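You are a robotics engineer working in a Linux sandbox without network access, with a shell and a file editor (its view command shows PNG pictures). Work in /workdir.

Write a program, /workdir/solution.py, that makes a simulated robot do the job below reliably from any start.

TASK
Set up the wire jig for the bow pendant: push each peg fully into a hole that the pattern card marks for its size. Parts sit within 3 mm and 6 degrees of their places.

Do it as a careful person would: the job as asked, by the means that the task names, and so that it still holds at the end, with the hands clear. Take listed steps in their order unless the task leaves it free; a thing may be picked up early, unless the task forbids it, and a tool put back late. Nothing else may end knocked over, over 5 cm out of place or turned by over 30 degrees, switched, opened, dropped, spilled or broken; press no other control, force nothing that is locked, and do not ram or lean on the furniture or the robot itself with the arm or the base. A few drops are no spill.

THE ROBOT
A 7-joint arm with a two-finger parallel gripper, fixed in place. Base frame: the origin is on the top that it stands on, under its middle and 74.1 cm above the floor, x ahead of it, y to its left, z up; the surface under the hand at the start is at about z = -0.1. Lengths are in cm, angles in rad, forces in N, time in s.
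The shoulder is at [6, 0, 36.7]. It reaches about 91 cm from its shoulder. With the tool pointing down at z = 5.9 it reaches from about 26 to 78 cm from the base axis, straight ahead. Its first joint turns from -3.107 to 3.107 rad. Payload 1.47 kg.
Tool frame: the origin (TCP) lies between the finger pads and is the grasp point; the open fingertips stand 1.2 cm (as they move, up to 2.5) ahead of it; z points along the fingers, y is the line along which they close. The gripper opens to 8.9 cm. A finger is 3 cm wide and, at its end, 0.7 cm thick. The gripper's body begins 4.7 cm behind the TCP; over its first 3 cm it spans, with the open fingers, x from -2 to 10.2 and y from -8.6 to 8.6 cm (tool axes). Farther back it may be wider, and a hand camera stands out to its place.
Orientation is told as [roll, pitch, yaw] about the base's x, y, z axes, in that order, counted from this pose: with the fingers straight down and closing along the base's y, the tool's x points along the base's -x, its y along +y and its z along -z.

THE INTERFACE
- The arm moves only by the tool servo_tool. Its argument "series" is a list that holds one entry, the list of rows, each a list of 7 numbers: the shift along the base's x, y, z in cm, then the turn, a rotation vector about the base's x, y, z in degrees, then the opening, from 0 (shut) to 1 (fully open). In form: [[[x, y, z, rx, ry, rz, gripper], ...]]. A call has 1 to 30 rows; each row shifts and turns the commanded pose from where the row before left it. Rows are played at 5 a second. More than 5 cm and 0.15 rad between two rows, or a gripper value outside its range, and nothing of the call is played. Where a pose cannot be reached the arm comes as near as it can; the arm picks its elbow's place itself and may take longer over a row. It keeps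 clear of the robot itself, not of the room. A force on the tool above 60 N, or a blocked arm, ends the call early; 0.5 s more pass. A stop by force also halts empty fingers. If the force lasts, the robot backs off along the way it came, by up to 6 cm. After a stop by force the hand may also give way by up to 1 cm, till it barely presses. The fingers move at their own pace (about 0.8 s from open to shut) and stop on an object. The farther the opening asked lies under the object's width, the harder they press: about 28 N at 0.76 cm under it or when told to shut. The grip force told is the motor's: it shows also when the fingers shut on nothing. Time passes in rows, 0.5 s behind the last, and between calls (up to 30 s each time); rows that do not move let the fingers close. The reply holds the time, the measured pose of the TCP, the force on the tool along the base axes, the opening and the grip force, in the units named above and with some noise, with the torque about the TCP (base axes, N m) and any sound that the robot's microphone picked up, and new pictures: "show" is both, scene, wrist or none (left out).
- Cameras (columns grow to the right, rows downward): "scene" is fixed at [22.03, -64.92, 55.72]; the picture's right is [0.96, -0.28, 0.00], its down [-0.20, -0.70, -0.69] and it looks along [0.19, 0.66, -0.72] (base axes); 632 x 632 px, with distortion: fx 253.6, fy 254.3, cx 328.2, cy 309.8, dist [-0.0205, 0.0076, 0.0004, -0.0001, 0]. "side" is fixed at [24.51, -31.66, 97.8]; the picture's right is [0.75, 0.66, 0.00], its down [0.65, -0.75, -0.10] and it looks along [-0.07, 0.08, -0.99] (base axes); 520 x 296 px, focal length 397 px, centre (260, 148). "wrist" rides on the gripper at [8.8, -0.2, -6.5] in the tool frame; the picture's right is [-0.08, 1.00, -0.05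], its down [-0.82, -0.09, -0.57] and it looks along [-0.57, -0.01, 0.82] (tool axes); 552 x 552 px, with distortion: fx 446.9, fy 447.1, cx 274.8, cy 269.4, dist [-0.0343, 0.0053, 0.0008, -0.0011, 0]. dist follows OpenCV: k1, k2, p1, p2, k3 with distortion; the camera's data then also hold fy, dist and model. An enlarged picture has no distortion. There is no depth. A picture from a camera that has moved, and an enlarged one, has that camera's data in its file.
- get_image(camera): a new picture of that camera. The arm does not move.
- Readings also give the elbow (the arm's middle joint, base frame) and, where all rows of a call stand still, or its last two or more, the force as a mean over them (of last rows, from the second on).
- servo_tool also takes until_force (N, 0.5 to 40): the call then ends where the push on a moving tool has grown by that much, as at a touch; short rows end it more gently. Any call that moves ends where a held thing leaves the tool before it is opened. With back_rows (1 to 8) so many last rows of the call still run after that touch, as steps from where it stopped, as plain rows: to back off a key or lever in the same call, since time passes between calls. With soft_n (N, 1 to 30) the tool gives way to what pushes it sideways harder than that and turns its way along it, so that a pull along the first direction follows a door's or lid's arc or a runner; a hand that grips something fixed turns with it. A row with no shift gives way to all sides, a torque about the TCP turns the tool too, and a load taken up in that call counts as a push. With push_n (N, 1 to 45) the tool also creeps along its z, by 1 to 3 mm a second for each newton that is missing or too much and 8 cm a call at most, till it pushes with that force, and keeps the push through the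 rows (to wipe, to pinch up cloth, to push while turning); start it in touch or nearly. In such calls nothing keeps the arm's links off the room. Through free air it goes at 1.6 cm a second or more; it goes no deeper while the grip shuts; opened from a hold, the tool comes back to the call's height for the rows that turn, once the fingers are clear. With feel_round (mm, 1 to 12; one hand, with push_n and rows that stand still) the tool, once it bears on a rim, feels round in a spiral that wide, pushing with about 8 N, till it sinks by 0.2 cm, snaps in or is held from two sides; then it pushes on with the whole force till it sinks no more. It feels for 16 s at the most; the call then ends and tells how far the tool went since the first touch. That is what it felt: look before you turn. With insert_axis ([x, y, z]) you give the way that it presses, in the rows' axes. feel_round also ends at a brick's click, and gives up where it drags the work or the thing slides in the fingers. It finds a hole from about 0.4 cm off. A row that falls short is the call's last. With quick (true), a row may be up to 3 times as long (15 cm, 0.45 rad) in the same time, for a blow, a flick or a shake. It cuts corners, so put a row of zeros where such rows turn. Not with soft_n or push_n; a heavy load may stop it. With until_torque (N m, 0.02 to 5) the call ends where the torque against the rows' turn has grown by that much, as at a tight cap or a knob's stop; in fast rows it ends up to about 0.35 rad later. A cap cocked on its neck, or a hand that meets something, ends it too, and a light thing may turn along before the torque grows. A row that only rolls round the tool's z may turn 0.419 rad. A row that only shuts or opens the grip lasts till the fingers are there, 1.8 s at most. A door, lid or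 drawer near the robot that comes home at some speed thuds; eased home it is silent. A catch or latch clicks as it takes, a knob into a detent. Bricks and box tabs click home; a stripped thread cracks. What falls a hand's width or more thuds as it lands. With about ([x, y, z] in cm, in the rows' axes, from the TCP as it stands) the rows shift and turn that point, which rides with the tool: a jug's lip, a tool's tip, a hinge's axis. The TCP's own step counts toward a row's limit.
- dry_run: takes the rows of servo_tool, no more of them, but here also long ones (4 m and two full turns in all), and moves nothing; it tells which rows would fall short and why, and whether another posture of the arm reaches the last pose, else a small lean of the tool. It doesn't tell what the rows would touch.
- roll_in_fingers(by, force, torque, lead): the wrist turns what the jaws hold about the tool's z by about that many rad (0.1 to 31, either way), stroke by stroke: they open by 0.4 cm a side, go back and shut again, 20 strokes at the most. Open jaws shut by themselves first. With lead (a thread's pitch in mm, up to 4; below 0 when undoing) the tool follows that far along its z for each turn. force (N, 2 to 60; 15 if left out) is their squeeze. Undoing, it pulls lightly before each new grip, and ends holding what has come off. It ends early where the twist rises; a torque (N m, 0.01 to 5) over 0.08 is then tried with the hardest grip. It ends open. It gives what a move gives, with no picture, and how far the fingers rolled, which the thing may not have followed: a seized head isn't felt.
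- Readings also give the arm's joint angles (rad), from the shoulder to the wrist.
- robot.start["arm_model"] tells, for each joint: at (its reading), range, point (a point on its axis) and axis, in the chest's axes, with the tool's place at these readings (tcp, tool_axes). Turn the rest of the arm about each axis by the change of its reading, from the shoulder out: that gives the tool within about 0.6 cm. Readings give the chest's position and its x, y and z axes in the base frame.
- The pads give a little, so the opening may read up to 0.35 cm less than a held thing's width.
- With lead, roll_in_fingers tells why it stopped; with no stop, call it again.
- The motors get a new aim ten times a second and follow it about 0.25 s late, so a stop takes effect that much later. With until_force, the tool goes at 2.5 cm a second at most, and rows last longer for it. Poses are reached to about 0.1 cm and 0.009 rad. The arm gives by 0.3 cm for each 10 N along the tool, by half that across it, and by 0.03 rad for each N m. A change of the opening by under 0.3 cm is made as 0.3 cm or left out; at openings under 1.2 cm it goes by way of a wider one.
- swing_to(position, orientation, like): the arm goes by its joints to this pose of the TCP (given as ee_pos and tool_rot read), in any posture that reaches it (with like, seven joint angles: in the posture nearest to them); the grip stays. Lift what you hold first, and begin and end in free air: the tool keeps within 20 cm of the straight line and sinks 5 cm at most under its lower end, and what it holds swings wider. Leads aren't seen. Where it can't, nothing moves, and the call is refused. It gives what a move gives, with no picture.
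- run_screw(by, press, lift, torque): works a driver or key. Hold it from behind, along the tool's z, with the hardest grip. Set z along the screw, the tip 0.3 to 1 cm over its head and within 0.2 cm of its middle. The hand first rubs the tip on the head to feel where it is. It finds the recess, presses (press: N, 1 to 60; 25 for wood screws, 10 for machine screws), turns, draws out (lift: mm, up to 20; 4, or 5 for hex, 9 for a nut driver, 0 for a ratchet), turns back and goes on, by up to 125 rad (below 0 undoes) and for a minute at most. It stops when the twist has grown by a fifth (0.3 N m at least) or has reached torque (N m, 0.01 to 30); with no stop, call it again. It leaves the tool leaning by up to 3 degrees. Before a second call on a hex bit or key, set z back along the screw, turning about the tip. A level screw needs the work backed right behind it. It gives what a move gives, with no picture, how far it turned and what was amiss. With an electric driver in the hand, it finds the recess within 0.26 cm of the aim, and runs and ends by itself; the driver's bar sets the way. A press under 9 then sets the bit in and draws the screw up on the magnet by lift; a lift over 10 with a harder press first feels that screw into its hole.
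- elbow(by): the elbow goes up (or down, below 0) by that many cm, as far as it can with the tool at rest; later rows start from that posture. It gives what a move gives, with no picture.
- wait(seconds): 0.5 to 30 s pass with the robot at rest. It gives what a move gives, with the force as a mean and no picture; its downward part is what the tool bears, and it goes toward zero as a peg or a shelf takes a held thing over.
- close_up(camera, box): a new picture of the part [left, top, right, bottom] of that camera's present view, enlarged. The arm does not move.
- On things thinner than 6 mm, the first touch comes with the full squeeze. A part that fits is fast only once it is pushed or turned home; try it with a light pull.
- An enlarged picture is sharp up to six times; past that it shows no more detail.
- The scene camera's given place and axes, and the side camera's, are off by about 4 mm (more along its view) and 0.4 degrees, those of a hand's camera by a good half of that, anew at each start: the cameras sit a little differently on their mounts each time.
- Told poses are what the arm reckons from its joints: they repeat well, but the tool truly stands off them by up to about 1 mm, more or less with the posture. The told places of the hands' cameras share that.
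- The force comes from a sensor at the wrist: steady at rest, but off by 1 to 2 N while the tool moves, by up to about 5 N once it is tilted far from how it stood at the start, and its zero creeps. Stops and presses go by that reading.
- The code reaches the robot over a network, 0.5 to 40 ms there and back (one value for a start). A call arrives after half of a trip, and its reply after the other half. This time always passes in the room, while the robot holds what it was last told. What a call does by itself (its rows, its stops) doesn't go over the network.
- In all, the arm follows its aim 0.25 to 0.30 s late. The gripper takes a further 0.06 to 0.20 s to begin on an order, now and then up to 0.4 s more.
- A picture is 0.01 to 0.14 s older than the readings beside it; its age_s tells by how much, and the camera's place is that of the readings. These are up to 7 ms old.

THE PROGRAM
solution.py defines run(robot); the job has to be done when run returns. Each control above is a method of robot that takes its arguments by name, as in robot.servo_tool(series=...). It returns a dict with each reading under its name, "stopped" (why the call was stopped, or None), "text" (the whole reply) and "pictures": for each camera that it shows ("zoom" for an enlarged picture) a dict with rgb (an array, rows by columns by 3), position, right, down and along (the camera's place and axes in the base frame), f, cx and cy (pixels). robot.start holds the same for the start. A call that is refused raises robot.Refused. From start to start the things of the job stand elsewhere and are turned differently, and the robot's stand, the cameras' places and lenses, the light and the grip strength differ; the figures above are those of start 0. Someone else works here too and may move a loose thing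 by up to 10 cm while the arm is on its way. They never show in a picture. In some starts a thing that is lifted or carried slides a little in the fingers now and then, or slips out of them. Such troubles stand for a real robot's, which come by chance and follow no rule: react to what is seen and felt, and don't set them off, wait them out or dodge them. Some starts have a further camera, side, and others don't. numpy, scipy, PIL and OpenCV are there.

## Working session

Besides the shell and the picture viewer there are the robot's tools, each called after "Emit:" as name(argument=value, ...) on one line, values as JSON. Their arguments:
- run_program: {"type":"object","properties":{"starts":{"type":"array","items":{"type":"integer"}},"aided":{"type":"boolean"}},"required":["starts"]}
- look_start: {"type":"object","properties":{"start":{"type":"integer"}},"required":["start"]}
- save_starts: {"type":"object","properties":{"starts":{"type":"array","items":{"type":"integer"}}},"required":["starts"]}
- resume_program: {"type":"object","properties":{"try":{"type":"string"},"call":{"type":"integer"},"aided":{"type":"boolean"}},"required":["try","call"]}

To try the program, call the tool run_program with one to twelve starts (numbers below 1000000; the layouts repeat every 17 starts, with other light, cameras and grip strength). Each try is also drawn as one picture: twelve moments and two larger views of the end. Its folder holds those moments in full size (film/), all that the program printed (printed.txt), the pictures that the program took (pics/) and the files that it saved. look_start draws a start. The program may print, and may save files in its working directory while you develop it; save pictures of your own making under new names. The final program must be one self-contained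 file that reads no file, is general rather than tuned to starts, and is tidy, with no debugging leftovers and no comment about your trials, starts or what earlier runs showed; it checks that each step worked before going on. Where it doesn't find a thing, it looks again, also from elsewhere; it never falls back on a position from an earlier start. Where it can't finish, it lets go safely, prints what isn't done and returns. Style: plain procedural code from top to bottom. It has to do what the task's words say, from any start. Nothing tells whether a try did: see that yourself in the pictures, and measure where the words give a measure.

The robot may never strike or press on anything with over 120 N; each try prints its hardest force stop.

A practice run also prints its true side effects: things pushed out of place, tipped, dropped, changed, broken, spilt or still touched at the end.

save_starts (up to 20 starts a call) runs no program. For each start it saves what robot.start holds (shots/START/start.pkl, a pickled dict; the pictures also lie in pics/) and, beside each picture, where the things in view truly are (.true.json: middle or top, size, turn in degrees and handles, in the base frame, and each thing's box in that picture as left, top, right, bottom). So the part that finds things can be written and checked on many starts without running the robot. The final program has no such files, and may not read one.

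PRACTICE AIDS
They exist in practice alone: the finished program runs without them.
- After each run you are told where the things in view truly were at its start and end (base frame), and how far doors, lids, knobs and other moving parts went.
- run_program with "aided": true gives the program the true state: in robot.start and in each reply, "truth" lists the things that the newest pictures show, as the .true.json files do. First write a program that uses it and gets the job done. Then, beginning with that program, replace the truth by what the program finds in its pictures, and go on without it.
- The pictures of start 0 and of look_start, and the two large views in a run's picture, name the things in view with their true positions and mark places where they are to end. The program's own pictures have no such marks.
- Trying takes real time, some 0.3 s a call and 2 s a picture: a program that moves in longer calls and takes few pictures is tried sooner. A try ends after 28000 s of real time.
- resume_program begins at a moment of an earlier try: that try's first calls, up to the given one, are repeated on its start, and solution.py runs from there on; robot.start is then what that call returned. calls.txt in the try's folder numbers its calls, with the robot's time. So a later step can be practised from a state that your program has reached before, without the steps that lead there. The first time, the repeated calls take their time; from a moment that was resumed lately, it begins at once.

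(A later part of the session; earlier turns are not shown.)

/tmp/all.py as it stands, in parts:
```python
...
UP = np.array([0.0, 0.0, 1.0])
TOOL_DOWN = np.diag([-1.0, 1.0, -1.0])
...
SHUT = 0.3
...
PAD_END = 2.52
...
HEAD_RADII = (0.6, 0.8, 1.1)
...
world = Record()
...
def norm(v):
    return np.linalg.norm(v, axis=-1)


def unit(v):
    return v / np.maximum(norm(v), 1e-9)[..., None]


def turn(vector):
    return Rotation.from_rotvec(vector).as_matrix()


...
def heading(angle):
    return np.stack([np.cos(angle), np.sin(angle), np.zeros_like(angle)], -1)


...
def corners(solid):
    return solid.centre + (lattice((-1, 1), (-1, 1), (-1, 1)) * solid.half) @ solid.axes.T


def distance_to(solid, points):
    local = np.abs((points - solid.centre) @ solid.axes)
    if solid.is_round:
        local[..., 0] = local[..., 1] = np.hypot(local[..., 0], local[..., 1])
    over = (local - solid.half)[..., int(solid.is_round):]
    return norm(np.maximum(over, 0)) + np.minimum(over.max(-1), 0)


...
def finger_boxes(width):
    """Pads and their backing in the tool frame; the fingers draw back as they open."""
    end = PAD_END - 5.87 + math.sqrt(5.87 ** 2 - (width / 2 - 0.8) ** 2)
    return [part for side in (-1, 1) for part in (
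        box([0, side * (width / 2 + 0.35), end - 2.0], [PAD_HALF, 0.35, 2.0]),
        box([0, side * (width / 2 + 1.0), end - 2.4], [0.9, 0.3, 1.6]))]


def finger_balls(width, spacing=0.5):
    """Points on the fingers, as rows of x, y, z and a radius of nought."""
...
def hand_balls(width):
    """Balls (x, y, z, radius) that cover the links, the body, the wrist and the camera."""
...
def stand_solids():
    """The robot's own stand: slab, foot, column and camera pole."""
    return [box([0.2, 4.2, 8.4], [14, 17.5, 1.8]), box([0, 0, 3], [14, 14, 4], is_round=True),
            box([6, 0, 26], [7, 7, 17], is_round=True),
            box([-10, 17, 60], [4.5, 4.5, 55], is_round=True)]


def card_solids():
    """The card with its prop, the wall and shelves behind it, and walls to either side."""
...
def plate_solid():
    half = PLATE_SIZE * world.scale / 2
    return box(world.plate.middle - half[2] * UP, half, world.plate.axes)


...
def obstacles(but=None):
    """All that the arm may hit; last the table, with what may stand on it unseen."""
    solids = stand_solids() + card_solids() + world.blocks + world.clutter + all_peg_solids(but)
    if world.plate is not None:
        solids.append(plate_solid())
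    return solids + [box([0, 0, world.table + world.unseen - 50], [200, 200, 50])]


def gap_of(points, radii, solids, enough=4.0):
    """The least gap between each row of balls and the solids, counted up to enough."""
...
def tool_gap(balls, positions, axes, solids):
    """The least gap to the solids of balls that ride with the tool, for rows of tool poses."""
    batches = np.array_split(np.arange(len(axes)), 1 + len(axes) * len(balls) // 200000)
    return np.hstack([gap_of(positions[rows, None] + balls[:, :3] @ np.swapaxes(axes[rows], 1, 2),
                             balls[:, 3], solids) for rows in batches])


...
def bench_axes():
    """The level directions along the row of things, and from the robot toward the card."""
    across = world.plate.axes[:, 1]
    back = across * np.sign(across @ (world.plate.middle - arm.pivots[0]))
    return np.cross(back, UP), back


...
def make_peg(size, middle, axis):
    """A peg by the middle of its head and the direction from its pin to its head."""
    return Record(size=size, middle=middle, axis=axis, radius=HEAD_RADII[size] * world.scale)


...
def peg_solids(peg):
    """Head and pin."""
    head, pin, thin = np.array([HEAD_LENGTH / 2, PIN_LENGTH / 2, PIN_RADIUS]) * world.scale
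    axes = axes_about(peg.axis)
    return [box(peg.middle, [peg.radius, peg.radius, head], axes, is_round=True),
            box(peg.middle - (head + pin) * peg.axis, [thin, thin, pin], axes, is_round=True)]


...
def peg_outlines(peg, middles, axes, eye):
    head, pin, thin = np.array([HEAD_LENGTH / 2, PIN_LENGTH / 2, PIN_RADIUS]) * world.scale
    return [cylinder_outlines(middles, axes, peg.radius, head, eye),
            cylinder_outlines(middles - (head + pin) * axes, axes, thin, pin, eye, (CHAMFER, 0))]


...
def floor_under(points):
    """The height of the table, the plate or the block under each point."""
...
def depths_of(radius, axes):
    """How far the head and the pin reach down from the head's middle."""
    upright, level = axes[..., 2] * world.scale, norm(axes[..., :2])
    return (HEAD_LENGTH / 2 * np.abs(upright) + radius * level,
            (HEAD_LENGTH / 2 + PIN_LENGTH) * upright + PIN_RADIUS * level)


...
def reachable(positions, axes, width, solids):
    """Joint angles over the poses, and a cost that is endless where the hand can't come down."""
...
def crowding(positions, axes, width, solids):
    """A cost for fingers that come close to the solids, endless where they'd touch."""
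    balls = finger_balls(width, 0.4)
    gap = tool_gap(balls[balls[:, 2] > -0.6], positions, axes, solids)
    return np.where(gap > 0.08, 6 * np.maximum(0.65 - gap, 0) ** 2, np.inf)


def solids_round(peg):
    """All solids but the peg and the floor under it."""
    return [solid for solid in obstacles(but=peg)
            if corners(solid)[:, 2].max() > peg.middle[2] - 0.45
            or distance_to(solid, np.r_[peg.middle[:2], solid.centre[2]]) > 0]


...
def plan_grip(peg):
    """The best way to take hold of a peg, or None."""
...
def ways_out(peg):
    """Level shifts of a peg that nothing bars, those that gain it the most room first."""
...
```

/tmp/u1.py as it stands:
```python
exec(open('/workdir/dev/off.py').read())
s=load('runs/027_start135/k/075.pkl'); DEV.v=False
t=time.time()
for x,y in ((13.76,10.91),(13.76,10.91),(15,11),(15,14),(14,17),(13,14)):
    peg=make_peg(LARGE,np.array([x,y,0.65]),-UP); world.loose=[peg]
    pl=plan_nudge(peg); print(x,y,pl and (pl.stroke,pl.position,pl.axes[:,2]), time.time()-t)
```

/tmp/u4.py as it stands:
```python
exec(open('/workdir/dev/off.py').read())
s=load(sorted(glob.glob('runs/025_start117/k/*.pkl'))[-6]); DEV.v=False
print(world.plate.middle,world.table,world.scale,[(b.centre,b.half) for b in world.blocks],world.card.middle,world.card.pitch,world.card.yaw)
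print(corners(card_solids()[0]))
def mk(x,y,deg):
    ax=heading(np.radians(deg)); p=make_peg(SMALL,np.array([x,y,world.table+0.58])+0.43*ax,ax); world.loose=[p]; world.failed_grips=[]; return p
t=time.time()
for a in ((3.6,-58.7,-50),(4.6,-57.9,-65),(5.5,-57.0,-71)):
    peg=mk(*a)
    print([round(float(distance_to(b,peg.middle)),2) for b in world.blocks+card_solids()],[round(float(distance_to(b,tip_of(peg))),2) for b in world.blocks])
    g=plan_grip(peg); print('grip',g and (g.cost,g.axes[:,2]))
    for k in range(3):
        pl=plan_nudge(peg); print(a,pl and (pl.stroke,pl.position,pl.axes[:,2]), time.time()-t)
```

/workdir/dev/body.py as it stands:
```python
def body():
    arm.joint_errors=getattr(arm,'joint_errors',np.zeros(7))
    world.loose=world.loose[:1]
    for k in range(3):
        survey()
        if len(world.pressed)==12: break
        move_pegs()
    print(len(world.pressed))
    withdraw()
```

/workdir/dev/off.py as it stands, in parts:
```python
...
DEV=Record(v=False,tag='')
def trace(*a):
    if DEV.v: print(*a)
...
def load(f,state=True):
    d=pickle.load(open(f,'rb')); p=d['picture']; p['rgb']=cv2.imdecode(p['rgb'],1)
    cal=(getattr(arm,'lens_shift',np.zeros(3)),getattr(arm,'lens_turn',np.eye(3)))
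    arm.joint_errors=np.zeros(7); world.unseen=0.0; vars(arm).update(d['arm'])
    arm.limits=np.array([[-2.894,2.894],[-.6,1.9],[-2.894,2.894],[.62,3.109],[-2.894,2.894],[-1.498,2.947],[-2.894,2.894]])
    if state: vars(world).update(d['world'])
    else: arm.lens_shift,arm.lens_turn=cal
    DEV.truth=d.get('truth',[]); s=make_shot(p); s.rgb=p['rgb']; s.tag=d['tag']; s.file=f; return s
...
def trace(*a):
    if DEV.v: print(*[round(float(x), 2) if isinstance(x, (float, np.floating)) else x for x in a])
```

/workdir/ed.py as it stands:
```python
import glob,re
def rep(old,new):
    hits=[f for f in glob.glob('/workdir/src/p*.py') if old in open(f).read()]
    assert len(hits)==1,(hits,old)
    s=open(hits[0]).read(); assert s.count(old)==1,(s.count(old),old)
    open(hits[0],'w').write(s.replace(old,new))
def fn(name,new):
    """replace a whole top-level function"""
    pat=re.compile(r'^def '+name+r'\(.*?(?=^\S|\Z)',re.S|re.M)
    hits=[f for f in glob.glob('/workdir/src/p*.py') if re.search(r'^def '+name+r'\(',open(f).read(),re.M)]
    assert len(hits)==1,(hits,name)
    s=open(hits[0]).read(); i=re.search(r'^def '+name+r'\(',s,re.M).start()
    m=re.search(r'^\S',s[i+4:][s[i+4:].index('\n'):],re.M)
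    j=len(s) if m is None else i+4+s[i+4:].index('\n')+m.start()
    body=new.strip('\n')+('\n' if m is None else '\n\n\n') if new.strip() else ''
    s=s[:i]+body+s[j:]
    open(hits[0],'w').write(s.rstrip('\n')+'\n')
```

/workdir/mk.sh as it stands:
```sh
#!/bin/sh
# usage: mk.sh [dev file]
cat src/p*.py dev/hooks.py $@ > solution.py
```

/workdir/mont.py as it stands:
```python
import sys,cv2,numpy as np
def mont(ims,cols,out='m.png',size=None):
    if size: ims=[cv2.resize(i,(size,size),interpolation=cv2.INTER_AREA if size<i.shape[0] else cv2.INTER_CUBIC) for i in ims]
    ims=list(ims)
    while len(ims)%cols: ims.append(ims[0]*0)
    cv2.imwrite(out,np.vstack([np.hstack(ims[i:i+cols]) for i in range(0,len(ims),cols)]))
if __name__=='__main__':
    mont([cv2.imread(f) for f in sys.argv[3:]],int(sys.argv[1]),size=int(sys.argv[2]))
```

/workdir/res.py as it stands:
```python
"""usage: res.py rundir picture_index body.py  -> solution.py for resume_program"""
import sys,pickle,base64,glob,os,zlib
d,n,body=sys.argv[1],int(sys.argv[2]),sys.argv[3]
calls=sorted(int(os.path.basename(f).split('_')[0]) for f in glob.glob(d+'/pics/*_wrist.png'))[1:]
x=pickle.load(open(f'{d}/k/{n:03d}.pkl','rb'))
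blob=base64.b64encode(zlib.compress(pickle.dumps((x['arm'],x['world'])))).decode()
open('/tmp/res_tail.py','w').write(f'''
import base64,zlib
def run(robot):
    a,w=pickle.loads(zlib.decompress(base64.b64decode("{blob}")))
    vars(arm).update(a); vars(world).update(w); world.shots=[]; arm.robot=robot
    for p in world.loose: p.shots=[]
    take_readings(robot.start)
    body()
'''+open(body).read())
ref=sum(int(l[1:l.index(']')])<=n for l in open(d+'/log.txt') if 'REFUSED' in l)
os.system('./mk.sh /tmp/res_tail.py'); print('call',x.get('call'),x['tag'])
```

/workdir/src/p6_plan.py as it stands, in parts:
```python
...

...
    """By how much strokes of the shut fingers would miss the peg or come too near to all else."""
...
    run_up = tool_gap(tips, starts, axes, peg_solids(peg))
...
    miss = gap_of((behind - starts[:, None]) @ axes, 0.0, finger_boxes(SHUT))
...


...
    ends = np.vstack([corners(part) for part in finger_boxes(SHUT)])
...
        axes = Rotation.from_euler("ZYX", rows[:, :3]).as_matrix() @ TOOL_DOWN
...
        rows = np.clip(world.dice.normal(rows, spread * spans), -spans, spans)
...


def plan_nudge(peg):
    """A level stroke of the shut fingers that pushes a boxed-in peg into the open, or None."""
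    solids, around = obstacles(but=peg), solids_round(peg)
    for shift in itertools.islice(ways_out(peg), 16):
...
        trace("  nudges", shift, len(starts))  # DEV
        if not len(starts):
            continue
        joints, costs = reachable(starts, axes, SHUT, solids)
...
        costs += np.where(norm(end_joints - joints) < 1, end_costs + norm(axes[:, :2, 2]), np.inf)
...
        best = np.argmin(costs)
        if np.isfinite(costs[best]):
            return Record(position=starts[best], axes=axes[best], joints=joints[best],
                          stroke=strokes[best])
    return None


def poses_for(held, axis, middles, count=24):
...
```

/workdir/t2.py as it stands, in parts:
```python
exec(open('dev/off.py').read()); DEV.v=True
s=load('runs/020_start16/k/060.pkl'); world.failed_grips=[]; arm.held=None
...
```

```bash
cd /workdir && kill -- -$(cat /tmp/bash_jobs.1000/6c94f85b3017/pid) 2>/dev/null; export OMP_NUM_THREADS=1 OPENBLAS_NUM_THREADS=1 && python3 - <<'E'
from ed import *
fn('stroke_faults','''
def stroke_faults(peg, starts, axes, strokes):
    """By how much strokes of the shut fingers would miss the peg or come too near to all else."""
    balls, solids, around = finger_balls(SHUT, 0.8), obstacles(but=peg), solids_round(peg)
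    tips = balls[(balls[:, 2] > -0.6) & (np.abs(balls[:, 1]) > SHUT)]
    run_up = tool_gap(tips, starts, axes, peg_solids(peg))
    behind = peg.middle - np.linspace(0, 2.5, 11)[:, None] * unit(strokes)[:, None]
    miss = gap_of((behind - starts[:, None]) @ axes, 0.0, finger_boxes(SHUT))
    gaps = np.min([(tool_gap(tips, places, axes, around),
                    tool_gap(hand_balls(SHUT), places, axes, solids) - 0.3)
                   for places in np.linspace(starts, starts + strokes, 4)], axis=(0, 1))
    return np.maximum([np.abs(run_up - 0.7) - 0.2, miss + 0.1, 0.4 - gaps], 0).sum(0)
''')
fn('pushing_poses','''
def pushing_poses(peg, shift):
    """Poses and strokes that shift the peg about so; the best of random ones are varied."""
    spans = np.array([math.pi, 1.1, 0.85, 2.0, 2.0, 0.35])
    rows = world.dice.uniform(-spans, spans, (1500, 6))
    ends = np.vstack([corners(part) for part in finger_boxes(SHUT)])
    for spread in (0.12, 0.1, 0.07, 0.05, 0.03, 0.02, 0):
        axes = Rotation.from_euler("ZYX", rows[:, :3]).as_matrix() @ TOOL_DOWN
        strokes = turn(rows[:, 5:] * UP) @ (shift + 0.7 * unit(shift))
        starts = peg.middle - 2.5 * unit(strokes) - PAD_END * axes[:, :, 2]
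        starts[:, :2] += rows[:, 3:5]
        starts[:, 2] = floor_under(peg.middle[None]) + 0.3 - (axes[:, 2] @ ends.T).min(1)
        faults = stroke_faults(peg, starts, axes, strokes)
        rows = np.repeat(rows[np.argsort(faults)[:50]], 8, axis=0)
        rows = np.clip(world.dice.normal(rows, spread * spans), -spans, spans)
    return starts[faults < 0.25], axes[faults < 0.25], strokes[faults < 0.25]
''')
fn('plan_nudge','''
def plan_nudge(peg):
    """A level stroke of the shut fingers that pushes a boxed-in peg into the open, or None."""
    solids, around = obstacles(but=peg), solids_round(peg)
    for shift in itertools.islice(ways_out(peg), 16):
        starts, axes, strokes = pushing_poses(peg, shift)
        trace("  nudges", shift, len(starts))  # DEV
        if not len(starts):
            continue
        joints, costs = reachable(starts, axes, SHUT, solids)
        end_joints, end_costs = reachable(starts + strokes, axes, SHUT, solids)
        costs += np.where(norm(end_joints - joints) < 1, end_costs + norm(axes[:, :2, 2]), np.inf)
        for places in np.linspace(starts, starts + strokes, 8):
            costs += crowding(places, axes, SHUT, around)
        best = np.argmin(costs)
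        if np.isfinite(costs[best]):
            return Record(position=starts[best], axes=axes[best], joints=joints[best],
                          stroke=strokes[best])
    return None
''')
E
sed -i 's/DEV.v=True/DEV.v=False/' /tmp/u4.py /tmp/u1.py; timeout 250 python3 /tmp/u4.py | tail -n +10; timeout 200 python3 /tmp/u1.py
```

```text
[2.15, 43.49, 1.45, 19.39, 68.44, 79.26, 24.74] [1.07, 43.13]
grip (np.float64(9.346834945764591), array([ 0.16,  0.04, -0.99]))
(3.6, -58.7, -50) (array([-3.63, -2.11,  0.  ]), array([  4.81, -57.77,   2.66]), array([ 0.54, -0.06, -0.84])) 2.3540499210357666
(3.6, -58.7, -50) (array([-3.44, -2.4 ,  0.  ]), array([  4.88, -57.78,   2.65]), array([ 0.49, -0.03, -0.87])) 4.409314870834351
(3.6, -58.7, -50) (array([-3.44, -2.41,  0.  ]), array([  4.85, -57.67,   2.64]), array([ 0.6 , -0.15, -0.78])) 6.5093114376068115
[1.87, 42.35, 1.24, 19.17, 68.44, 78.11, 25.89] [0.2, 41.53]
grip None
(4.6, -57.9, -65) (array([-3.44, -2.41,  0.  ]), array([  5.54, -56.97,   2.52]), array([ 0.71,  0.07, -0.71])) 7.709167003631592
(4.6, -57.9, -65) (array([-4.36, -3.67,  0.  ]), array([  5.67, -56.89,   2.67]), array([ 0.57, -0.01, -0.82])) 10.492234230041504
(4.6, -57.9, -65) (array([-3.44, -2.41,  0.  ]), array([  5.65, -56.91,   2.58]), array([ 0.67,  0.07, -0.74])) 11.417676448822021
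[1.95, 41.13, 1.16, 19.08, 68.44, 76.88, 27.12] [0.39, 40.13]
grip None
(5.5, -57.0, -71) (array([-7.31, -7.82,  0.  ]), array([  6.74, -55.85,   2.59]), array([ 0.38,  0.14, -0.92])) 15.682747602462769
(5.5, -57.0, -71) (array([-6.98, -8.11,  0.  ]), array([  6.7 , -55.82,   2.6 ]), array([ 0.41,  0.15, -0.9 ])) 19.559255599975586
(5.5, -57.0, -71) (array([-7.12, -7.99,  0.  ]), array([  7.04, -54.99,   2.52]), array([ 0.41, -0.15, -0.9 ])) 23.57131552696228
13.76 10.91 (array([ 4.94, -5.9 ,  0.  ]), array([13.13, 14.19,  2.63]), array([-0.81, -0.22, -0.55])) 10.363006353378296
13.76 10.91 (array([ 0.96, -2.52,  0.  ]), array([14.47, 14.19,  2.68]), array([-0.82,  0.05, -0.57])) 26.132296085357666
15 11 (array([ 2.7 , -3.22,  0.  ]), array([14.61, 13.91,  2.81]), array([-0.73, -0.1 , -0.68])) 34.73881793022156
15 14 (array([ 2.63, -7.24,  0.  ]), array([15.19, 17.14,  2.83]), array([-0.69, -0.05, -0.72])) 41.55794668197632
14 17 (array([ 2.01, -5.33,  0.  ]), array([14.78, 20.17,  2.77]), array([-0.73,  0.12, -0.67])) 49.41101598739624
13 14 (array([ 2.68, -7.22,  0.  ]), array([13.14, 17.26,  2.66]), array([-0.77, -0.16, -0.62])) 55.67711067199707
```

```bash
cd /workdir && export OMP_NUM_THREADS=1 OPENBLAS_NUM_THREADS=1 && cat > dev/mc.py <<'E'
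exec(open('/workdir/dev/off.py').read())
rng=np.random.default_rng(int(sys.argv[1]))
for d in sys.argv[3:]:
    # a state late in the run that knows its blocks
    for f in sorted(glob.glob(d+'/k/*.pkl'))[::-1]:
        if len(pickle.load(open(f,'rb'))['world']['blocks'])==2: break
    load(f); world.loose=[]; world.unseen=0.0
    side,back=bench_axes(); n=ng=nn=bad=0; t=time.time()
    while n<int(sys.argv[2]):
        size=rng.choice(3,p=[.5,.33,.17]); r=HEAD_RADII[size]*world.scale
        kind=rng.choice(3,p=[.7,.2,.1]); ax=[heading(rng.uniform(0,6.3)),UP,-UP][kind]
        p=world.plate.middle+rng.uniform(-32,32)*side+rng.uniform(-14,16)*back
        p[2]=world.table+max(depths_of(r,ax)); peg=make_peg(size,p,ax)
        if floor_under(p[None])[0]>world.table: continue
        world.loose=[peg]; world.failed_grips=[]
        pts=np.vstack([o[0] for e in np.eye(3)*50+7 for o in peg_outlines(peg,p[None],ax[None],p+e)]+[o[0] for e in -np.eye(3)*50-7 for o in peg_outlines(peg,p[None],ax[None],p+e)])
        g=gap_of(pts[None],0.0,solids_round(peg))[0]
        if g<0 or g>0.6: continue
        n+=1
        if plan_grip(peg): continue
        ng+=1; hist=[]
        for k in range(4):
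            pl=plan_nudge(peg)
            if not pl: hist.append(None); 
            else:
                hist.append(pl.stroke[:2].round(1).tolist())
                peg=make_peg(size,peg.middle+pl.stroke-0.7*unit(pl.stroke),heading(rng.uniform(0,6.3)) if kind==0 else ax); world.loose=[peg]
                if plan_grip(peg): break
            if hist[-2:]==[None,None]: break
        ok=plan_grip(peg) is not None; bad+=not ok
        if not ok or len(hist)>1: print('  ',d[-3:],'OK ' if ok else 'BAD',size,p,ax,np.array([distance_to(b,p) for b in world.blocks+[plate_solid()]+card_solids()[:1]+stand_solids()[:1]]),hist,flush=True)
    print(d,n,'no grip',ng,'bad',bad,round(time.time()-t),flush=True)
E
nohup python3 dev/mc.py 0 16 runs/024_start11[0-5] runs/025_start1* runs/026_start12[2-6] > /tmp/mc0.txt 2>&1 &
./mk.sh; tail -2 runs/032_start202/calls.txt
```

```text
1209 2239.8 s swing_to
1210 2240.5 s servo_tool
```

Emit:
resume_program(try="032_start202", call=952)

```text
start 202: the program crashed; ended at 1658 s after 0 calls; force stops 0; side effects: none; picture: runs/033_start202/film.png
truly, at the start (base frame, cm): wire jig plate middle [14.1, -32.0, 0.1], turned -134.0 degrees; small peg middle [26.3, -7.0, 0.7], turned -137.0 degrees; medium peg middle [32.7, -12.6, 0.7], turned 28.0 degrees; large peg middle [35.0, -23.5, 0.4], turned -124.0 degrees; small peg middle [30.3, -26.0, 0.7], turned 27.0 degrees; medium peg middle [18.2, -16.7, 0.7], turned 43.0 degrees; medium peg middle [13.5, -45.4, 0.1], turned 122.0 degrees; small peg middle [-1.5, -54.3, 0.7], turned -60.0 degrees; large peg middle [4.1, -43.8, 0.7], turned 101.0 degrees; small peg middle [7.7, -46.0, 0.7], turned 132.0 degrees; medium peg middle [-11.3, -42.5, 0.7], turned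 -53.0 degrees; small peg middle [3.6, -58.7, -0.1], turned -150.0 degrees; brooch back middle [40.8, -8.6, 2.8], turned -147.0 degrees; steel bench block middle [40.8, -8.6, 0.6], turned -147.0 degrees; left peg block middle [26.0, -15.0, 0.2], turned -130.0 degrees; pattern card middle [24.4, -51.7, 12.6], turned -130.0 degrees
truly, at the end (base frame, cm): wire jig plate middle [14.1, -32.0, 0.1], turned -134.0 degrees; small peg middle [9.6, -30.6, 1.4], turned 88.0 degrees; medium peg middle [17.1, -34.9, 1.4], turned -2.0 degrees; large peg middle [20.0, -28.9, 1.4], turned 175.0 degrees; medium peg middle [5.3, -21.4, 0.1], turned 169.0 degrees; medium peg middle [9.7, -33.6, 1.4], turned -80.0 degrees; small peg middle [20.0, -31.9, 1.4], turned -30.0 degrees; large peg middle [11.3, -38.0, 1.4], turned 116.0 degrees; small peg middle [6.8, -36.6, 1.4], turned 132.0 degrees; medium peg middle [14.1, -32.0, 1.4], turned -8.0 degrees; small peg middle [5.3, -57.2, -0.1], turned 26.0 degrees; right peg block middle [-0.7, -47.4, 0.2], turned -130.0 degrees; pattern card middle [24.4, -51.7, 12.6], turned -130.0 degrees
Traceback (most recent call last):
  File "solution.py", line 2003, in run
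    set_up_arm(robot)
    ~~~~~~~~~~^^^^^^^
  File "solution.py", line 169, in set_up_arm
    camera = start["pictures"]["wrist"]
             ~~~~~~~~~~~~~~~~~^^^^^^^^^
KeyError: 'wrist'
```

```bash
cd /workdir && grep -v -E "STOP|press |box |plate|way " runs/033_start202/log.txt | cut -c1-190 | head -50; cat /tmp/mc0.txt
```

```text
grep: runs/033_start202/log.txt: No such file or directory
```

Emit:
resume_program(try="032_start202", call=1210)

```text
start 202: the program ran to its end; ended at 3526 s after 645 calls; force stops 0; side effects: none; picture: runs/034_start202/film.png
truly, at the start (base frame, cm): wire jig plate middle [14.1, -32.0, 0.1], turned -134.0 degrees; small peg middle [26.3, -7.0, 0.7], turned -137.0 degrees; medium peg middle [32.7, -12.6, 0.7], turned 28.0 degrees; large peg middle [35.0, -23.5, 0.4], turned -124.0 degrees; small peg middle [30.3, -26.0, 0.7], turned 27.0 degrees; medium peg middle [18.2, -16.7, 0.7], turned 43.0 degrees; medium peg middle [13.5, -45.4, 0.1], turned 122.0 degrees; small peg middle [-1.5, -54.3, 0.7], turned -60.0 degrees; large peg middle [4.1, -43.8, 0.7], turned 101.0 degrees; small peg middle [7.7, -46.0, 0.7], turned 132.0 degrees; medium peg middle [-11.3, -42.5, 0.7], turned -53.0 degrees; small peg middle [3.6, -58.7, -0.1], turned -150.0 degrees; brooch back middle [40.8, -8.6, 2.8], turned -147.0 degrees; steel bench block middle [40.8, -8.6, 0.6], turned -147.0 degrees; left peg block middle [26.0, -15.0, 0.2], turned -130.0 degrees; pattern card middle [24.4, -51.7, 12.6], turned -130.0 degrees
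truly, at the end (base frame, cm): wire jig plate middle [14.1, -32.0, 0.1], turned -134.0 degrees; small peg middle [9.6, -30.7, 1.4], turned 88.0 degrees; medium peg middle [17.1, -34.9, 1.4], turned -2.0 degrees; small peg middle [18.4, -24.5, 1.4], turned -178.0 degrees; large peg middle [20.0, -28.9, 1.4], turned 175.0 degrees; small peg middle [12.5, -27.6, 1.4], turned -3.0 degrees; medium peg middle [15.5, -27.5, 1.4], turned -65.0 degrees; medium peg middle [9.7, -33.6, 1.4], turned -80.0 degrees; small peg middle [20.1, -31.9, 1.4], turned -30.0 degrees; large peg middle [11.3, -38.0, 1.4], turned 116.0 degrees; small peg middle [6.8, -36.6, 1.4], turned 132.0 degrees; medium peg middle [14.1, -32.0, 1.4], turned -8.0 degrees; small peg middle [14.2, -38.0, 1.4], turned -180.0 degrees; pattern card middle [24.5, -51.7, 12.6], turned -130.0 degrees; right peg block middle [-0.7, -47.4, 0.2], turned -130.0 degrees; left peg block middle [26.0, -15.0, 0.2], turned -130.0 degrees
All 12 pegs are pushed home in their marked holes.
```

```bash
cd /workdir && grep -v -E "STOP|press |box |plate|way " runs/034_start202/log.txt | cut -c1-190 | head -50; cat /tmp/mc0.txt
```

```text
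[13] calibrated 8 0.41 [0.32 0.14 0.23] [-0.1   0.11 -0.01] [-0.    0.01 -0.02  0.02  0.   -0.02 -0.  ] [ 14.04 -32.     0.82] 0.96
[13] felt False 2.56 0.82 [ 0.5  0.  -0.1]
[13] felt False 2.77 0.82 [-0.1 -0.4  0.6]
[13] felt False 2.77 0.82 [ 0.7 -0.1  0.8]
[21] calibrated 8 0.35 [0.34 0.16 0.22] [-0.06  0.07 -0.03] [ 0.   -0.01  0.01 -0.01 -0.   -0.01 -0.  ] [ 14.08 -32.04   0.87] 0.96
[21] felt True 0.89 0.87 [ 0.6 -0.1  0.1]
[21] calibrated 8 0.35 [0.34 0.17 0.21] [-0.05  0.06 -0.03] [ 0.   -0.    0.01 -0.01 -0.   -0.01 -0.  ] [ 14.08 -32.03   0.88] 0.96
[24] survey placed 0 0
[36] boxes [array([ -0.73, -47.47,   0.33]), array([ 25.99, -15.05,   0.28]), array([40.77, -8.59,  0.7 ]), array([40.77, -8.59,  3.3 ])]
[36]   loose 0 [  5.45 -57.65  -0.  ] [ 0.45 -0.89 -0.  ] 0.7 2.84
[36]   loose 1 [  5.31 -21.02   0.12] [0.2  0.98 0.  ] 0.69 5.0
[36]   PRESSED True -0.13 12 21.87 [-0.03  0.1  -0.08]
[36]   PRESSED True -0.14 12 21.71 [-0.17  0.08 -0.11]
[36]   PRESSED True -0.15 12 20.35 [-0.01  0.13 -0.09]
[36]   PRESSED True -0.15 12 20.19 [-0.1   0.09 -0.08]
[36]   PRESSED True -0.12 12 20.5 [-0.13  0.22 -0.1 ]
[36]   PRESSED True -0.12 12 23.53 [-0.07  0.1  -0.05]
[36]   PRESSED True -0.12 12 24.19 [-0.11  0.18 -0.06]
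[36]   PRESSED True -0.13 12 24.55 [-0.07  0.1  -0.07]
[36]   PRESSED True -0.13 12 22.56 [-0.08  0.1  -0.07]
[36]   PRESSED True -0.13 12 25.08 [ 0.04  0.09 -0.05]
[36] PICK 1 [  5.31 -21.02   0.12] [0.2  0.98 0.  ] cost 5.69 seat [0.2  0.   2.14] [-0.96  0.    0.28] [-1.62  0.08 -0.    2.9   0.09  0.45  0.06]
[37]   glimpse 0.75 1.0 [ 0.04  0.   -0.04] 
[37]   down [-0.07  0.01 -0.06] 
[37]   no insertion False
[37]   set down 106 [ -8.56 -32.56   0.12] [-1.   -0.01  0.  ] 2.77 0.68
[37] LOST 0.79 [ -8.19 -32.57   7.15]
[40]   loose 1 [-13.29 -31.01   0.12] [ 0.96 -0.29 -0.  ] 0.8 3.0
[40] PICK 1 [-13.29 -31.01   0.12] [ 0.96 -0.29 -0.  ] cost 4.72 seat [-0.8   0.    2.77] [-0.56 -0.   -0.83] [-1.51  0.58 -0.1   2.32 -1.04  1.04  2.67]
[41]   glimpse 0.82 0.85 [ 0.06 -0.06 -0.02] 
[41]   down [-0.02 -0.    0.06] 
[42]   held 0.72 [-0.1  -0.04  0.    0.  ] 0.75 [-0.1  -0.02  0.15 -0.03]
[42]   over D3  [-1.71  0.16  0.1   2.77  1.22  0.62  0.38]
[42]   push 3.5 -0.03 [ 0.5  0.5 -0.2]
[43]   held 0.53 [0.   0.04 0.   0.  ] 0.53 [0.04 0.06 0.15 0.17]
[43]   ON PLATE 0.01 
[43]   push 3.5 0.12 [ 0.9 -0.1  0.1]
[43]   push 6 0.16 [1.1 0.1 0.6]
[43]   push 6 0.13 [0.9 0.2 0.5]
[43]   PRESSED True -0.14 16.4 28.07 [ 0.25  0.07 -0.7 ]
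[43] NO GRIP 0 [  5.45 -57.65  -0.  ] [ 0.45 -0.89 -0.  ]
[43]   nudges [-4.92 -0.87  0.  ] 0
[43]   nudges [-7.  0.  0.] 0
[43]   nudges [-6.34 -2.96  0.  ] 0
[43]   nudges [-10.   0.   0.] 0
[43]   nudges [-9.06 -4.23  0.  ] 0
[43]   nudges [-6.43 -7.66  0.  ] 0
[43]   nudges [-3.03 -1.75  0.  ] 3
[43]   nudges [-1.81 -0.85  0.  ] 0
[43]   nudges [0.68 1.88 0.  ] 4
```

```bash
cd /workdir && grep -v -E "STOP|press |box |plate|way |^ " runs/034_start202/log.txt | cut -c1-150 | tail -n +50 | grep -v "\] 0$" | head -50; grep -o "stroke=.*" runs/034_start202/log.txt; cat /tmp/mc0.txt; ps aux | grep mc.py | head -3
```

```text
[43]   nudges [0.68 1.88 0.  ] 4
[43] NUDGE [  5.45 -57.65  -0.  ] namespace(position=array([  3.74, -58.92,   2.61]), axes=array([[-0.26, -0.96, -0.07],
[46]   loose 0 [  6.58 -56.47  -0.04] [ 0.66 -0.75  0.  ] 0.79 2.34
[46] NO GRIP 0 [  6.58 -56.47  -0.04] [ 0.66 -0.75  0.  ]
[46]   nudges [-2.87 -2.01  0.  ] 4
[46] NUDGE [  6.58 -56.47  -0.04] namespace(position=array([  7.15, -54.72,   2.48]), axes=array([[ 0.66,  0.31,  0.69],
[49]   loose 0 [  6.21 -56.98  -0.07] [ 0.66 -0.75  0.  ] 0.8 2.34
[49] NO GRIP 0 [  6.21 -56.98  -0.07] [ 0.66 -0.75  0.  ]
[49]   nudges [-1.29 -1.53  0.  ] 1
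[49] NUDGE [  6.21 -56.98  -0.07] None
[52] survey placed 11 11
[64] boxes [array([ -0.73, -47.47,   0.35]), array([ 26.  , -15.04,   0.28]), array([40.78, -8.57,  0.73]), array([40.78, -8.57,  3.33])]
[64]   loose 0 [  6.19 -56.94  -0.01] [-0.69  0.73  0.  ] 0.79 1.83
[67]   loose 0 [  6.22 -56.97  -0.1 ] [ 0.66 -0.75  0.  ] 0.79 2.31
[67] NO GRIP 0 [  6.22 -56.97  -0.1 ] [ 0.66 -0.75  0.  ]
[67]   nudges [-8.19 -5.74  0.  ] 8
[67]   nudges [-1.29 -1.53  0.  ] 5
[67] NUDGE [  6.22 -56.97  -0.1 ] namespace(position=array([  6.55, -55.44,   2.46]), axes=array([[ 0.64,  0.27,  0.72],
[70]   loose 0 [  5.76 -57.48  -0.1 ] [ 0.69 -0.73  0.  ] 0.78 2.4
[70] NO GRIP 0 [  5.76 -57.48  -0.1 ] [ 0.69 -0.73  0.  ]
[70]   nudges [1.48 3.17 0.  ] 3
[70] NUDGE [  5.76 -57.48  -0.1 ] namespace(position=array([  3.36, -59.04,   2.44]), axes=array([[ 0.62,  0.22,  0.75],
[73]   loose 0 [  7.15 -55.96  -0.1 ] [ 0.68 -0.73  0.  ] 0.78 2.13
[73] NO GRIP 0 [  7.15 -55.96  -0.1 ] [ 0.68 -0.73  0.  ]
[73]   nudges [1.15 1.64 0.  ] 12
[73] NUDGE [  7.15 -55.96  -0.1 ] namespace(position=array([  4.75, -57.71,   2.51]), axes=array([[ 0.68,  0.33,  0.65],
[76]   loose 0 [  7.56 -55.46  -0.1 ] [ 0.68 -0.73  0.  ] 0.8 2.27
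[76] NO GRIP 0 [  7.56 -55.46  -0.1 ] [ 0.68 -0.73  0.  ]
[76]   nudges [-3.54 -3.54  0.  ] 4
[76]   nudges [-1.29 -1.53  0.  ] 5
[76] NUDGE [  7.56 -55.46  -0.1 ] namespace(position=array([  8.03, -53.69,   2.54]), axes=array([[ 0.69,  0.31,  0.65],
[79]   loose 0 [  7.39 -55.69  -0.07] [ 0.69 -0.73  0.  ] 0.8 2.23
[79] NO GRIP 0 [  7.39 -55.69  -0.07] [ 0.69 -0.73  0.  ]
[79]   nudges [4.23 9.06 0.  ] 1
[79]   nudges [2.5  4.33 0.  ] 3
[79]   nudges [1.15 1.64 0.  ] 1
[79]   nudges [-1.29 -1.53  0.  ] 1
[79] NUDGE [  7.39 -55.69  -0.07] None
[82] survey placed 11 11
[94] boxes [array([ -0.73, -47.49,   0.34]), array([ 25.99, -15.04,   0.3 ]), array([40.76, -8.58,  0.8 ]), array([40.76, -8.58,  3.4 ])]
[94]   loose 0 [  7.34 -55.68  -0.  ] [-0.71  0.71  0.  ] 0.81 1.78
[97]   loose 0 [  7.38 -55.69  -0.1 ] [ 0.69 -0.73  0.  ] 0.8 2.23
[97] NO GRIP 0 [  7.38 -55.69  -0.1 ] [ 0.69 -0.73  0.  ]
[97]   nudges [1.48 3.17 0.  ] 3
[97]   nudges [1.15 1.64 0.  ] 6
[97]   nudges [-3.54 -3.54  0.  ] 1
[97] NUDGE [  7.38 -55.69  -0.1 ] namespace(position=array([  8.1 , -53.69,   2.61]), axes=array([[ 0.74,  0.44,  0.5 ],
[100]   loose 0 [  4.02 -58.76  -0.04] [ 0.56 -0.83  0.  ] 0.77 3.0
[100] NO GRIP 0 [  4.02 -58.76  -0.04] [ 0.56 -0.83  0.  ]
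[100]   nudges [-4.1  -2.87  0.  ] 4
stroke=array([1.73, 2.07, 0.  ]))
stroke=array([-2.65, -3.26,  0.  ]))
stroke=array([-1.77, -2.04,  0.  ]))
stroke=array([2.78, 3.15, 0.  ]))
stroke=array([1.7, 2.1, 0. ]))
stroke=array([-1.74, -2.06,  0.  ]))
stroke=array([-3.63, -4.4 ,  0.  ]))
stroke=array([-5.33, -5.56,  0.  ]))
agent    10086  0.0  0.0   4320  2656 ?        S    12:21   0:00 grep mc.py
```

```bash
cd /workdir && pkill -f dev/mc.py; export OMP_NUM_THREADS=1 OPENBLAS_NUM_THREADS=1; grep -A5 "NUDGE.*namespace" runs/034_start202/log.txt | grep -E "STOP|stroke" | cut -c1-160; python3 - <<'E'
from ed import *
rep('''    behind = peg.middle - np.linspace(0, 2.5, 11)[:, None] * unit(strokes)[:, None]
''','''    behind = peg.middle + 0.25 * UP - np.linspace(0, 2.5, 11)[:, None] * unit(strokes)[:, None]
''')
rep('floor_under(peg.middle[None]) + 0.3 - (axes','floor_under(peg.middle[None]) + 0.55 - (axes')
rep('''        rows = np.repeat(rows[np.argsort(faults)[:50]], 8, axis=0)
''','''        rows = np.repeat(rows[np.argsort(faults + 0.3 * overhang(axes, strokes))[:50]], 8, axis=0)
''')
rep('''def pushing_poses(peg, shift):''','''def overhang(axes, strokes):
    """How much the fingers lean along their stroke, which jams a peg instead of pushing it."""
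    return np.abs((axes[:, :, 2] * unit(strokes)).sum(1))


def pushing_poses(peg, shift):''')
rep('''        costs += np.where(norm(end_joints - joints) < 1, end_costs + norm(axes[:, :2, 2]), np.inf)
''','''        costs += end_costs + norm(axes[:, :2, 2]) + 5 * overhang(axes, strokes)
        costs[norm(end_joints - joints) > 1] = np.inf
''')
E
sed -i 's/(5.5,-57.0,-71))/(5.5,-57.0,-71),(6.3,-56.2,-48),(7.2,-55.2,-47))/' /tmp/u4.py; timeout 250 python3 /tmp/u4.py | tail -n +10; timeout 200 python3 /tmp/u1.py
```

```text
       [ 0.55, -0.09, -0.83]]), joints=array([-1.41,  0.73, -0.22,  2.18, -0.14, -0.34,  0.47]), stroke=array([1.73, 2.07, 0.  ]))
       [ 0.74, -0.07, -0.67]]), joints=array([-1.86,  1.03,  0.07,  1.33,  0.6 ,  1.38, -2.39]), stroke=array([-2.65, -3.26,  0.  ]))
[46] STOP stopped in row 7: the force on the tool changed by as much as was asked; the commanded pose now lies on the row's line, as far along as the tool got
       [ 0.76, -0.09, -0.64]]), joints=array([-1.88,  1.07,  0.08,  1.27,  0.62,  1.42, -2.36]), stroke=array([-1.77, -2.04,  0.  ]))
[67] STOP stopped in row 6: the force on the tool changed by as much as was asked; the commanded pose now lies on the row's line, as far along as the tool got
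       [ 0.78, -0.1 , -0.62]]), joints=array([-1.93,  1.27,  0.08,  0.92,  0.62,  1.57, -2.26]), stroke=array([2.78, 3.15, 0.  ]))
[70] STOP stopped in row 10: the force on the tool changed by as much as was asked; the commanded pose now lies on the row's line, as far along as the tool got
       [ 0.7 , -0.05, -0.71]]), joints=array([-1.87,  1.13,  0.07,  1.11,  0.54,  1.45, -2.36]), stroke=array([1.7, 2.1, 0. ]))
[73] STOP stopped in row 9: the force on the tool changed by as much as was asked; the commanded pose now lies on the row's line, as far along as the tool got
       [ 0.71, -0.1 , -0.7 ]]), joints=array([-1.83,  0.98,  0.07,  1.41,  0.58,  1.33, -2.36]), stroke=array([-1.74, -2.06,  0.  ]))
[76] STOP stopped in row 6: the force on the tool changed by as much as was asked; the commanded pose now lies on the row's line, as far along as the tool got
       [ 0.53,  0.08, -0.85]]), joints=array([-1.76,  0.8 ,  0.06,  1.66,  0.53,  1.02, -2.55]), stroke=array([-3.63, -4.4 ,  0.  ]))
       [ 0.43,  0.3 , -0.85]]), joints=array([-1.83,  0.79,  0.09,  1.7 ,  0.66,  0.85, -2.81]), stroke=array([-5.33, -5.56,  0.  ]))
[2.15, 43.49, 1.45, 19.39, 68.44, 79.26, 24.74] [1.07, 43.13]
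grip (np.float64(9.346834945764591), array([ 0.16,  0.04, -0.99]))
(3.6, -58.7, -50) (array([-4.19,  0.26,  0.  ]), array([  3.82, -58.68,   2.69]), array([ 0.75, -0.32, -0.58])) 1.3334999084472656
(3.6, -58.7, -50) (array([-4.19, -0.32,  0.  ]), array([  3.46, -58.59,   2.64]), array([ 0.54, -0.56, -0.63])) 2.1963820457458496
(3.6, -58.7, -50) (array([-4.2 , -0.18,  0.  ]), array([  3.41, -58.68,   2.7 ]), array([ 0.52, -0.54, -0.66])) 3.0626888275146484
[1.87, 42.35, 1.24, 19.17, 68.44, 78.11, 25.89] [0.2, 41.53]
grip None
(4.6, -57.9, -65) (array([-3.45, -2.39,  0.  ]), array([  5.61, -56.87,   2.84]), array([ 0.64, -0.28, -0.71])) 4.4517295360565186
(4.6, -57.9, -65) (array([-3.44, -2.41,  0.  ]), array([  5.73, -56.71,   2.81]), array([ 0.44, -0.63, -0.64])) 5.795660018920898
(4.6, -57.9, -65) (array([-3.48, -2.36,  0.  ]), array([  5.67, -56.81,   2.83]), array([ 0.43, -0.61, -0.66])) 7.020665645599365
[1.95, 41.13, 1.16, 19.08, 68.44, 76.88, 27.12] [0.39, 40.13]
grip None
(5.5, -57.0, -71) (array([-4.68, -3.26,  0.  ]), array([  6.44, -56.08,   2.91]), array([ 0.61, -0.07, -0.79])) 8.22128701210022
(5.5, -57.0, -71) (array([-4.76, -3.14,  0.  ]), array([  6.78, -55.62,   2.84]), array([ 0.38, -0.64, -0.67])) 9.273519515991211
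(5.5, -57.0, -71) (array([-4.67, -3.27,  0.  ]), array([  6.57, -55.66,   2.77]), array([ 0.66, -0.44, -0.61])) 10.292632818222046
[2.11, 39.85, 1.01, 18.92, 68.44, 75.59, 28.41] [0.3, 39.53]
grip None
(6.3, -56.2, -48) (array([-5.63, -5.25,  0.  ]), array([  7.47, -54.8 ,   2.86]), array([ 0.34, -0.6 , -0.73])) 11.694418668746948
(6.3, -56.2, -48) (array([-5.44, -5.45,  0.  ]), array([  7.13, -54.69,   2.67]), array([ 0.6 , -0.48, -0.64])) 13.056943416595459
(6.3, -56.2, -48) (array([-5.44, -5.45,  0.  ]), array([  7.4 , -54.76,   2.89]), array([ 0.67, -0.11, -0.74])) 14.361369848251343
[2.16, 38.51, 0.97, 18.88, 68.44, 74.24, 29.76] [0.35, 38.21]
grip None
(7.2, -55.2, -47) (array([-4.97, -5.88,  0.  ]), array([  8.38, -53.38,   2.85]), array([ 0.53, -0.18, -0.83])) 16.032708644866943
(7.2, -55.2, -47) (array([-4.94, -5.9 ,  0.  ]), array([  8.84, -52.87,   2.54]), array([ 0.28, -0.25, -0.93])) 17.524047374725342
(7.2, -55.2, -47) (array([-5.03, -5.83,  0.  ]), array([  8.27, -53.64,   2.87]), array([ 0.51, -0.13, -0.85])) 18.975234031677246
13.76 10.91 (array([ 5.19, -5.69,  0.  ]), array([13.14, 13.88,  2.8 ]), array([-0.86, -0.05, -0.51])) 9.173096179962158
13.76 10.91 (array([ 4.21, -3.84,  0.  ]), array([13.2 , 13.8 ,  2.81]), array([-0.85, -0.07, -0.52])) 14.14009976387024
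15 11 (array([ 2.86, -3.08,  0.  ]), array([14.69, 14.14,  3.05]), array([-0.71, -0.2 , -0.67])) 22.06489372253418
15 14 (array([ 2.64, -7.23,  0.  ]), array([15.03, 17.62,  3.07]), array([-0.64, -0.21, -0.74])) 28.085527658462524
14 17 (array([ 1.94, -5.36,  0.  ]), array([13.79, 19.78,  2.87]), array([-0.78,  0.33, -0.53])) 35.19232368469238
13 14 (array([ 2.98, -7.1 ,  0.  ]), array([13.33, 17.35,  2.85]), array([-0.8 , -0.09, -0.59])) 41.11365079879761
```

```bash
cd /workdir && export OMP_NUM_THREADS=1 OPENBLAS_NUM_THREADS=1; python3 res.py runs/034_start202 75 dev/body.py; tail -1 runs/034_start202/calls.txt; head -2 runs/034_start202/calls.txt; grep -c REFUSED runs/034_start202/log.txt; cat > /tmp/u5.py <<'E'
exec(open('/workdir/dev/off.py').read())
load(sorted(glob.glob('runs/024_start110/k/*.pkl'))[-6]); print(len(world.blocks), world.unseen, world.table)
side,back=bench_axes()
p=world.plate.middle-9*back; p[2]=world.table+0.6; ax=heading(0.3); peg=make_peg(0,p,ax); world.loose=[peg]; world.unseen=0.0
pts=np.vstack([o[0] for e in np.eye(3)*50+7 for o in peg_outlines(peg,p[None],ax[None],p+e)])
print(pts.shape,[round(float(distance_to(s,pts).min()),1) for s in solids_round(peg)], floor_under(p[None]))
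print(gap_of(pts[None],0.0,solids_round(peg)))
t=time.time(); print(plan_grip(peg) is not None, time.time()-t)
E
timeout 100 python3 /tmp/u5.py
```

```text
call 426 close
1855 3525.6 s servo_tool
1 1.1 s swing_to
2 1.9 s servo_tool
0
2 0.0 -0.7370697136635613
(222, 3) [11.9, 21.0, 27.4, 25.0, 24.0, 42.0, 70.0, 52.4, 50.1, 19.0, 12.7, 35.4, 37.1, 6.3, 6.7, 12.2, 12.5, 9.4, 9.6, 11.4, 11.9, 12.2, 12.5, 3.7, 3.9, 10.7, 11.4, 10.7, 11.4, 7.3, 7.7, 9.3, 9.5, 6.3, 6.7, 1.2] [-0.74]
[1.15]
True 0.43140292167663574
```

```bash
cd /workdir && export OMP_NUM_THREADS=1 OPENBLAS_NUM_THREADS=1; cat /tmp/mc0.txt; timeout 100 python3 -c "
import faulthandler,sys; faulthandler.dump_traceback_later(25,repeat=True); sys.argv=['x','0','16','runs/024_start110']
exec(open('dev/mc.py').read().replace('        n+=1\n','        n+=1; print(n,p,g,flush=True)\n'))" 2>&1 | head -50
```

```text
Timeout (0:00:25)!
Thread 0x00007fc0c16c0780 (most recent call first):
  File "<string>", line 11 in <module>
  File "<string>", line 3 in <module>
Timeout (0:00:25)!
Thread 0x00007fc0c16c0780 (most recent call first):
  File "/tmp/all.py", line 1060 in floor_under
  File "<string>", line 10 in <module>
  File "<string>", line 3 in <module>
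Timeout (0:00:25)!
Thread 0x00007fc0c16c0780 (most recent call first):
  <invalid frame>
```

Emit:
resume_program(try="034_start202", call=1636)

```text
start 202: the program ran to its end; ended at 3484 s after 235 calls; force stops 0; side effects: none; picture: runs/035_start202/film.png
truly, at the start (base frame, cm): wire jig plate middle [14.1, -32.0, 0.1], turned -134.0 degrees; small peg middle [26.3, -7.0, 0.7], turned -137.0 degrees; medium peg middle [32.7, -12.6, 0.7], turned 28.0 degrees; large peg middle [35.0, -23.5, 0.4], turned -124.0 degrees; small peg middle [30.3, -26.0, 0.7], turned 27.0 degrees; medium peg middle [18.2, -16.7, 0.7], turned 43.0 degrees; medium peg middle [13.5, -45.4, 0.1], turned 122.0 degrees; small peg middle [-1.5, -54.3, 0.7], turned -60.0 degrees; large peg middle [4.1, -43.8, 0.7], turned 101.0 degrees; small peg middle [7.7, -46.0, 0.7], turned 132.0 degrees; medium peg middle [-11.3, -42.5, 0.7], turned -53.0 degrees; small peg middle [3.6, -58.7, -0.1], turned -150.0 degrees; brooch back middle [40.8, -8.6, 2.8], turned -147.0 degrees; steel bench block middle [40.8, -8.6, 0.6], turned -147.0 degrees; left peg block middle [26.0, -15.0, 0.2], turned -130.0 degrees; pattern card middle [24.4, -51.7, 12.6], turned -130.0 degrees
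truly, at the end (base frame, cm): wire jig plate middle [14.1, -32.0, 0.1], turned -134.0 degrees; small peg middle [9.6, -30.7, 1.4], turned 88.0 degrees; medium peg middle [17.1, -34.9, 1.4], turned -2.0 degrees; small peg middle [18.4, -24.5, 1.4], turned -178.0 degrees; large peg middle [20.0, -28.9, 1.4], turned 175.0 degrees; small peg middle [12.4, -27.6, 1.5], turned -5.0 degrees; medium peg middle [15.5, -27.5, 1.4], turned 62.0 degrees; medium peg middle [9.7, -33.6, 1.4], turned -80.0 degrees; small peg middle [20.1, -31.9, 1.4], turned -30.0 degrees; large peg middle [11.3, -38.0, 1.4], turned 116.0 degrees; small peg middle [6.8, -36.6, 1.4], turned 132.0 degrees; medium peg middle [14.1, -32.0, 1.4], turned -8.0 degrees; small peg middle [14.2, -38.0, 1.4], turned -140.0 degrees; pattern card middle [24.4, -51.7, 12.6], turned -130.0 degrees; left peg block middle [26.0, -15.0, 0.2], turned -130.0 degrees; right peg block middle [-0.7, -47.4, 0.2], turned -130.0 degrees
12
```

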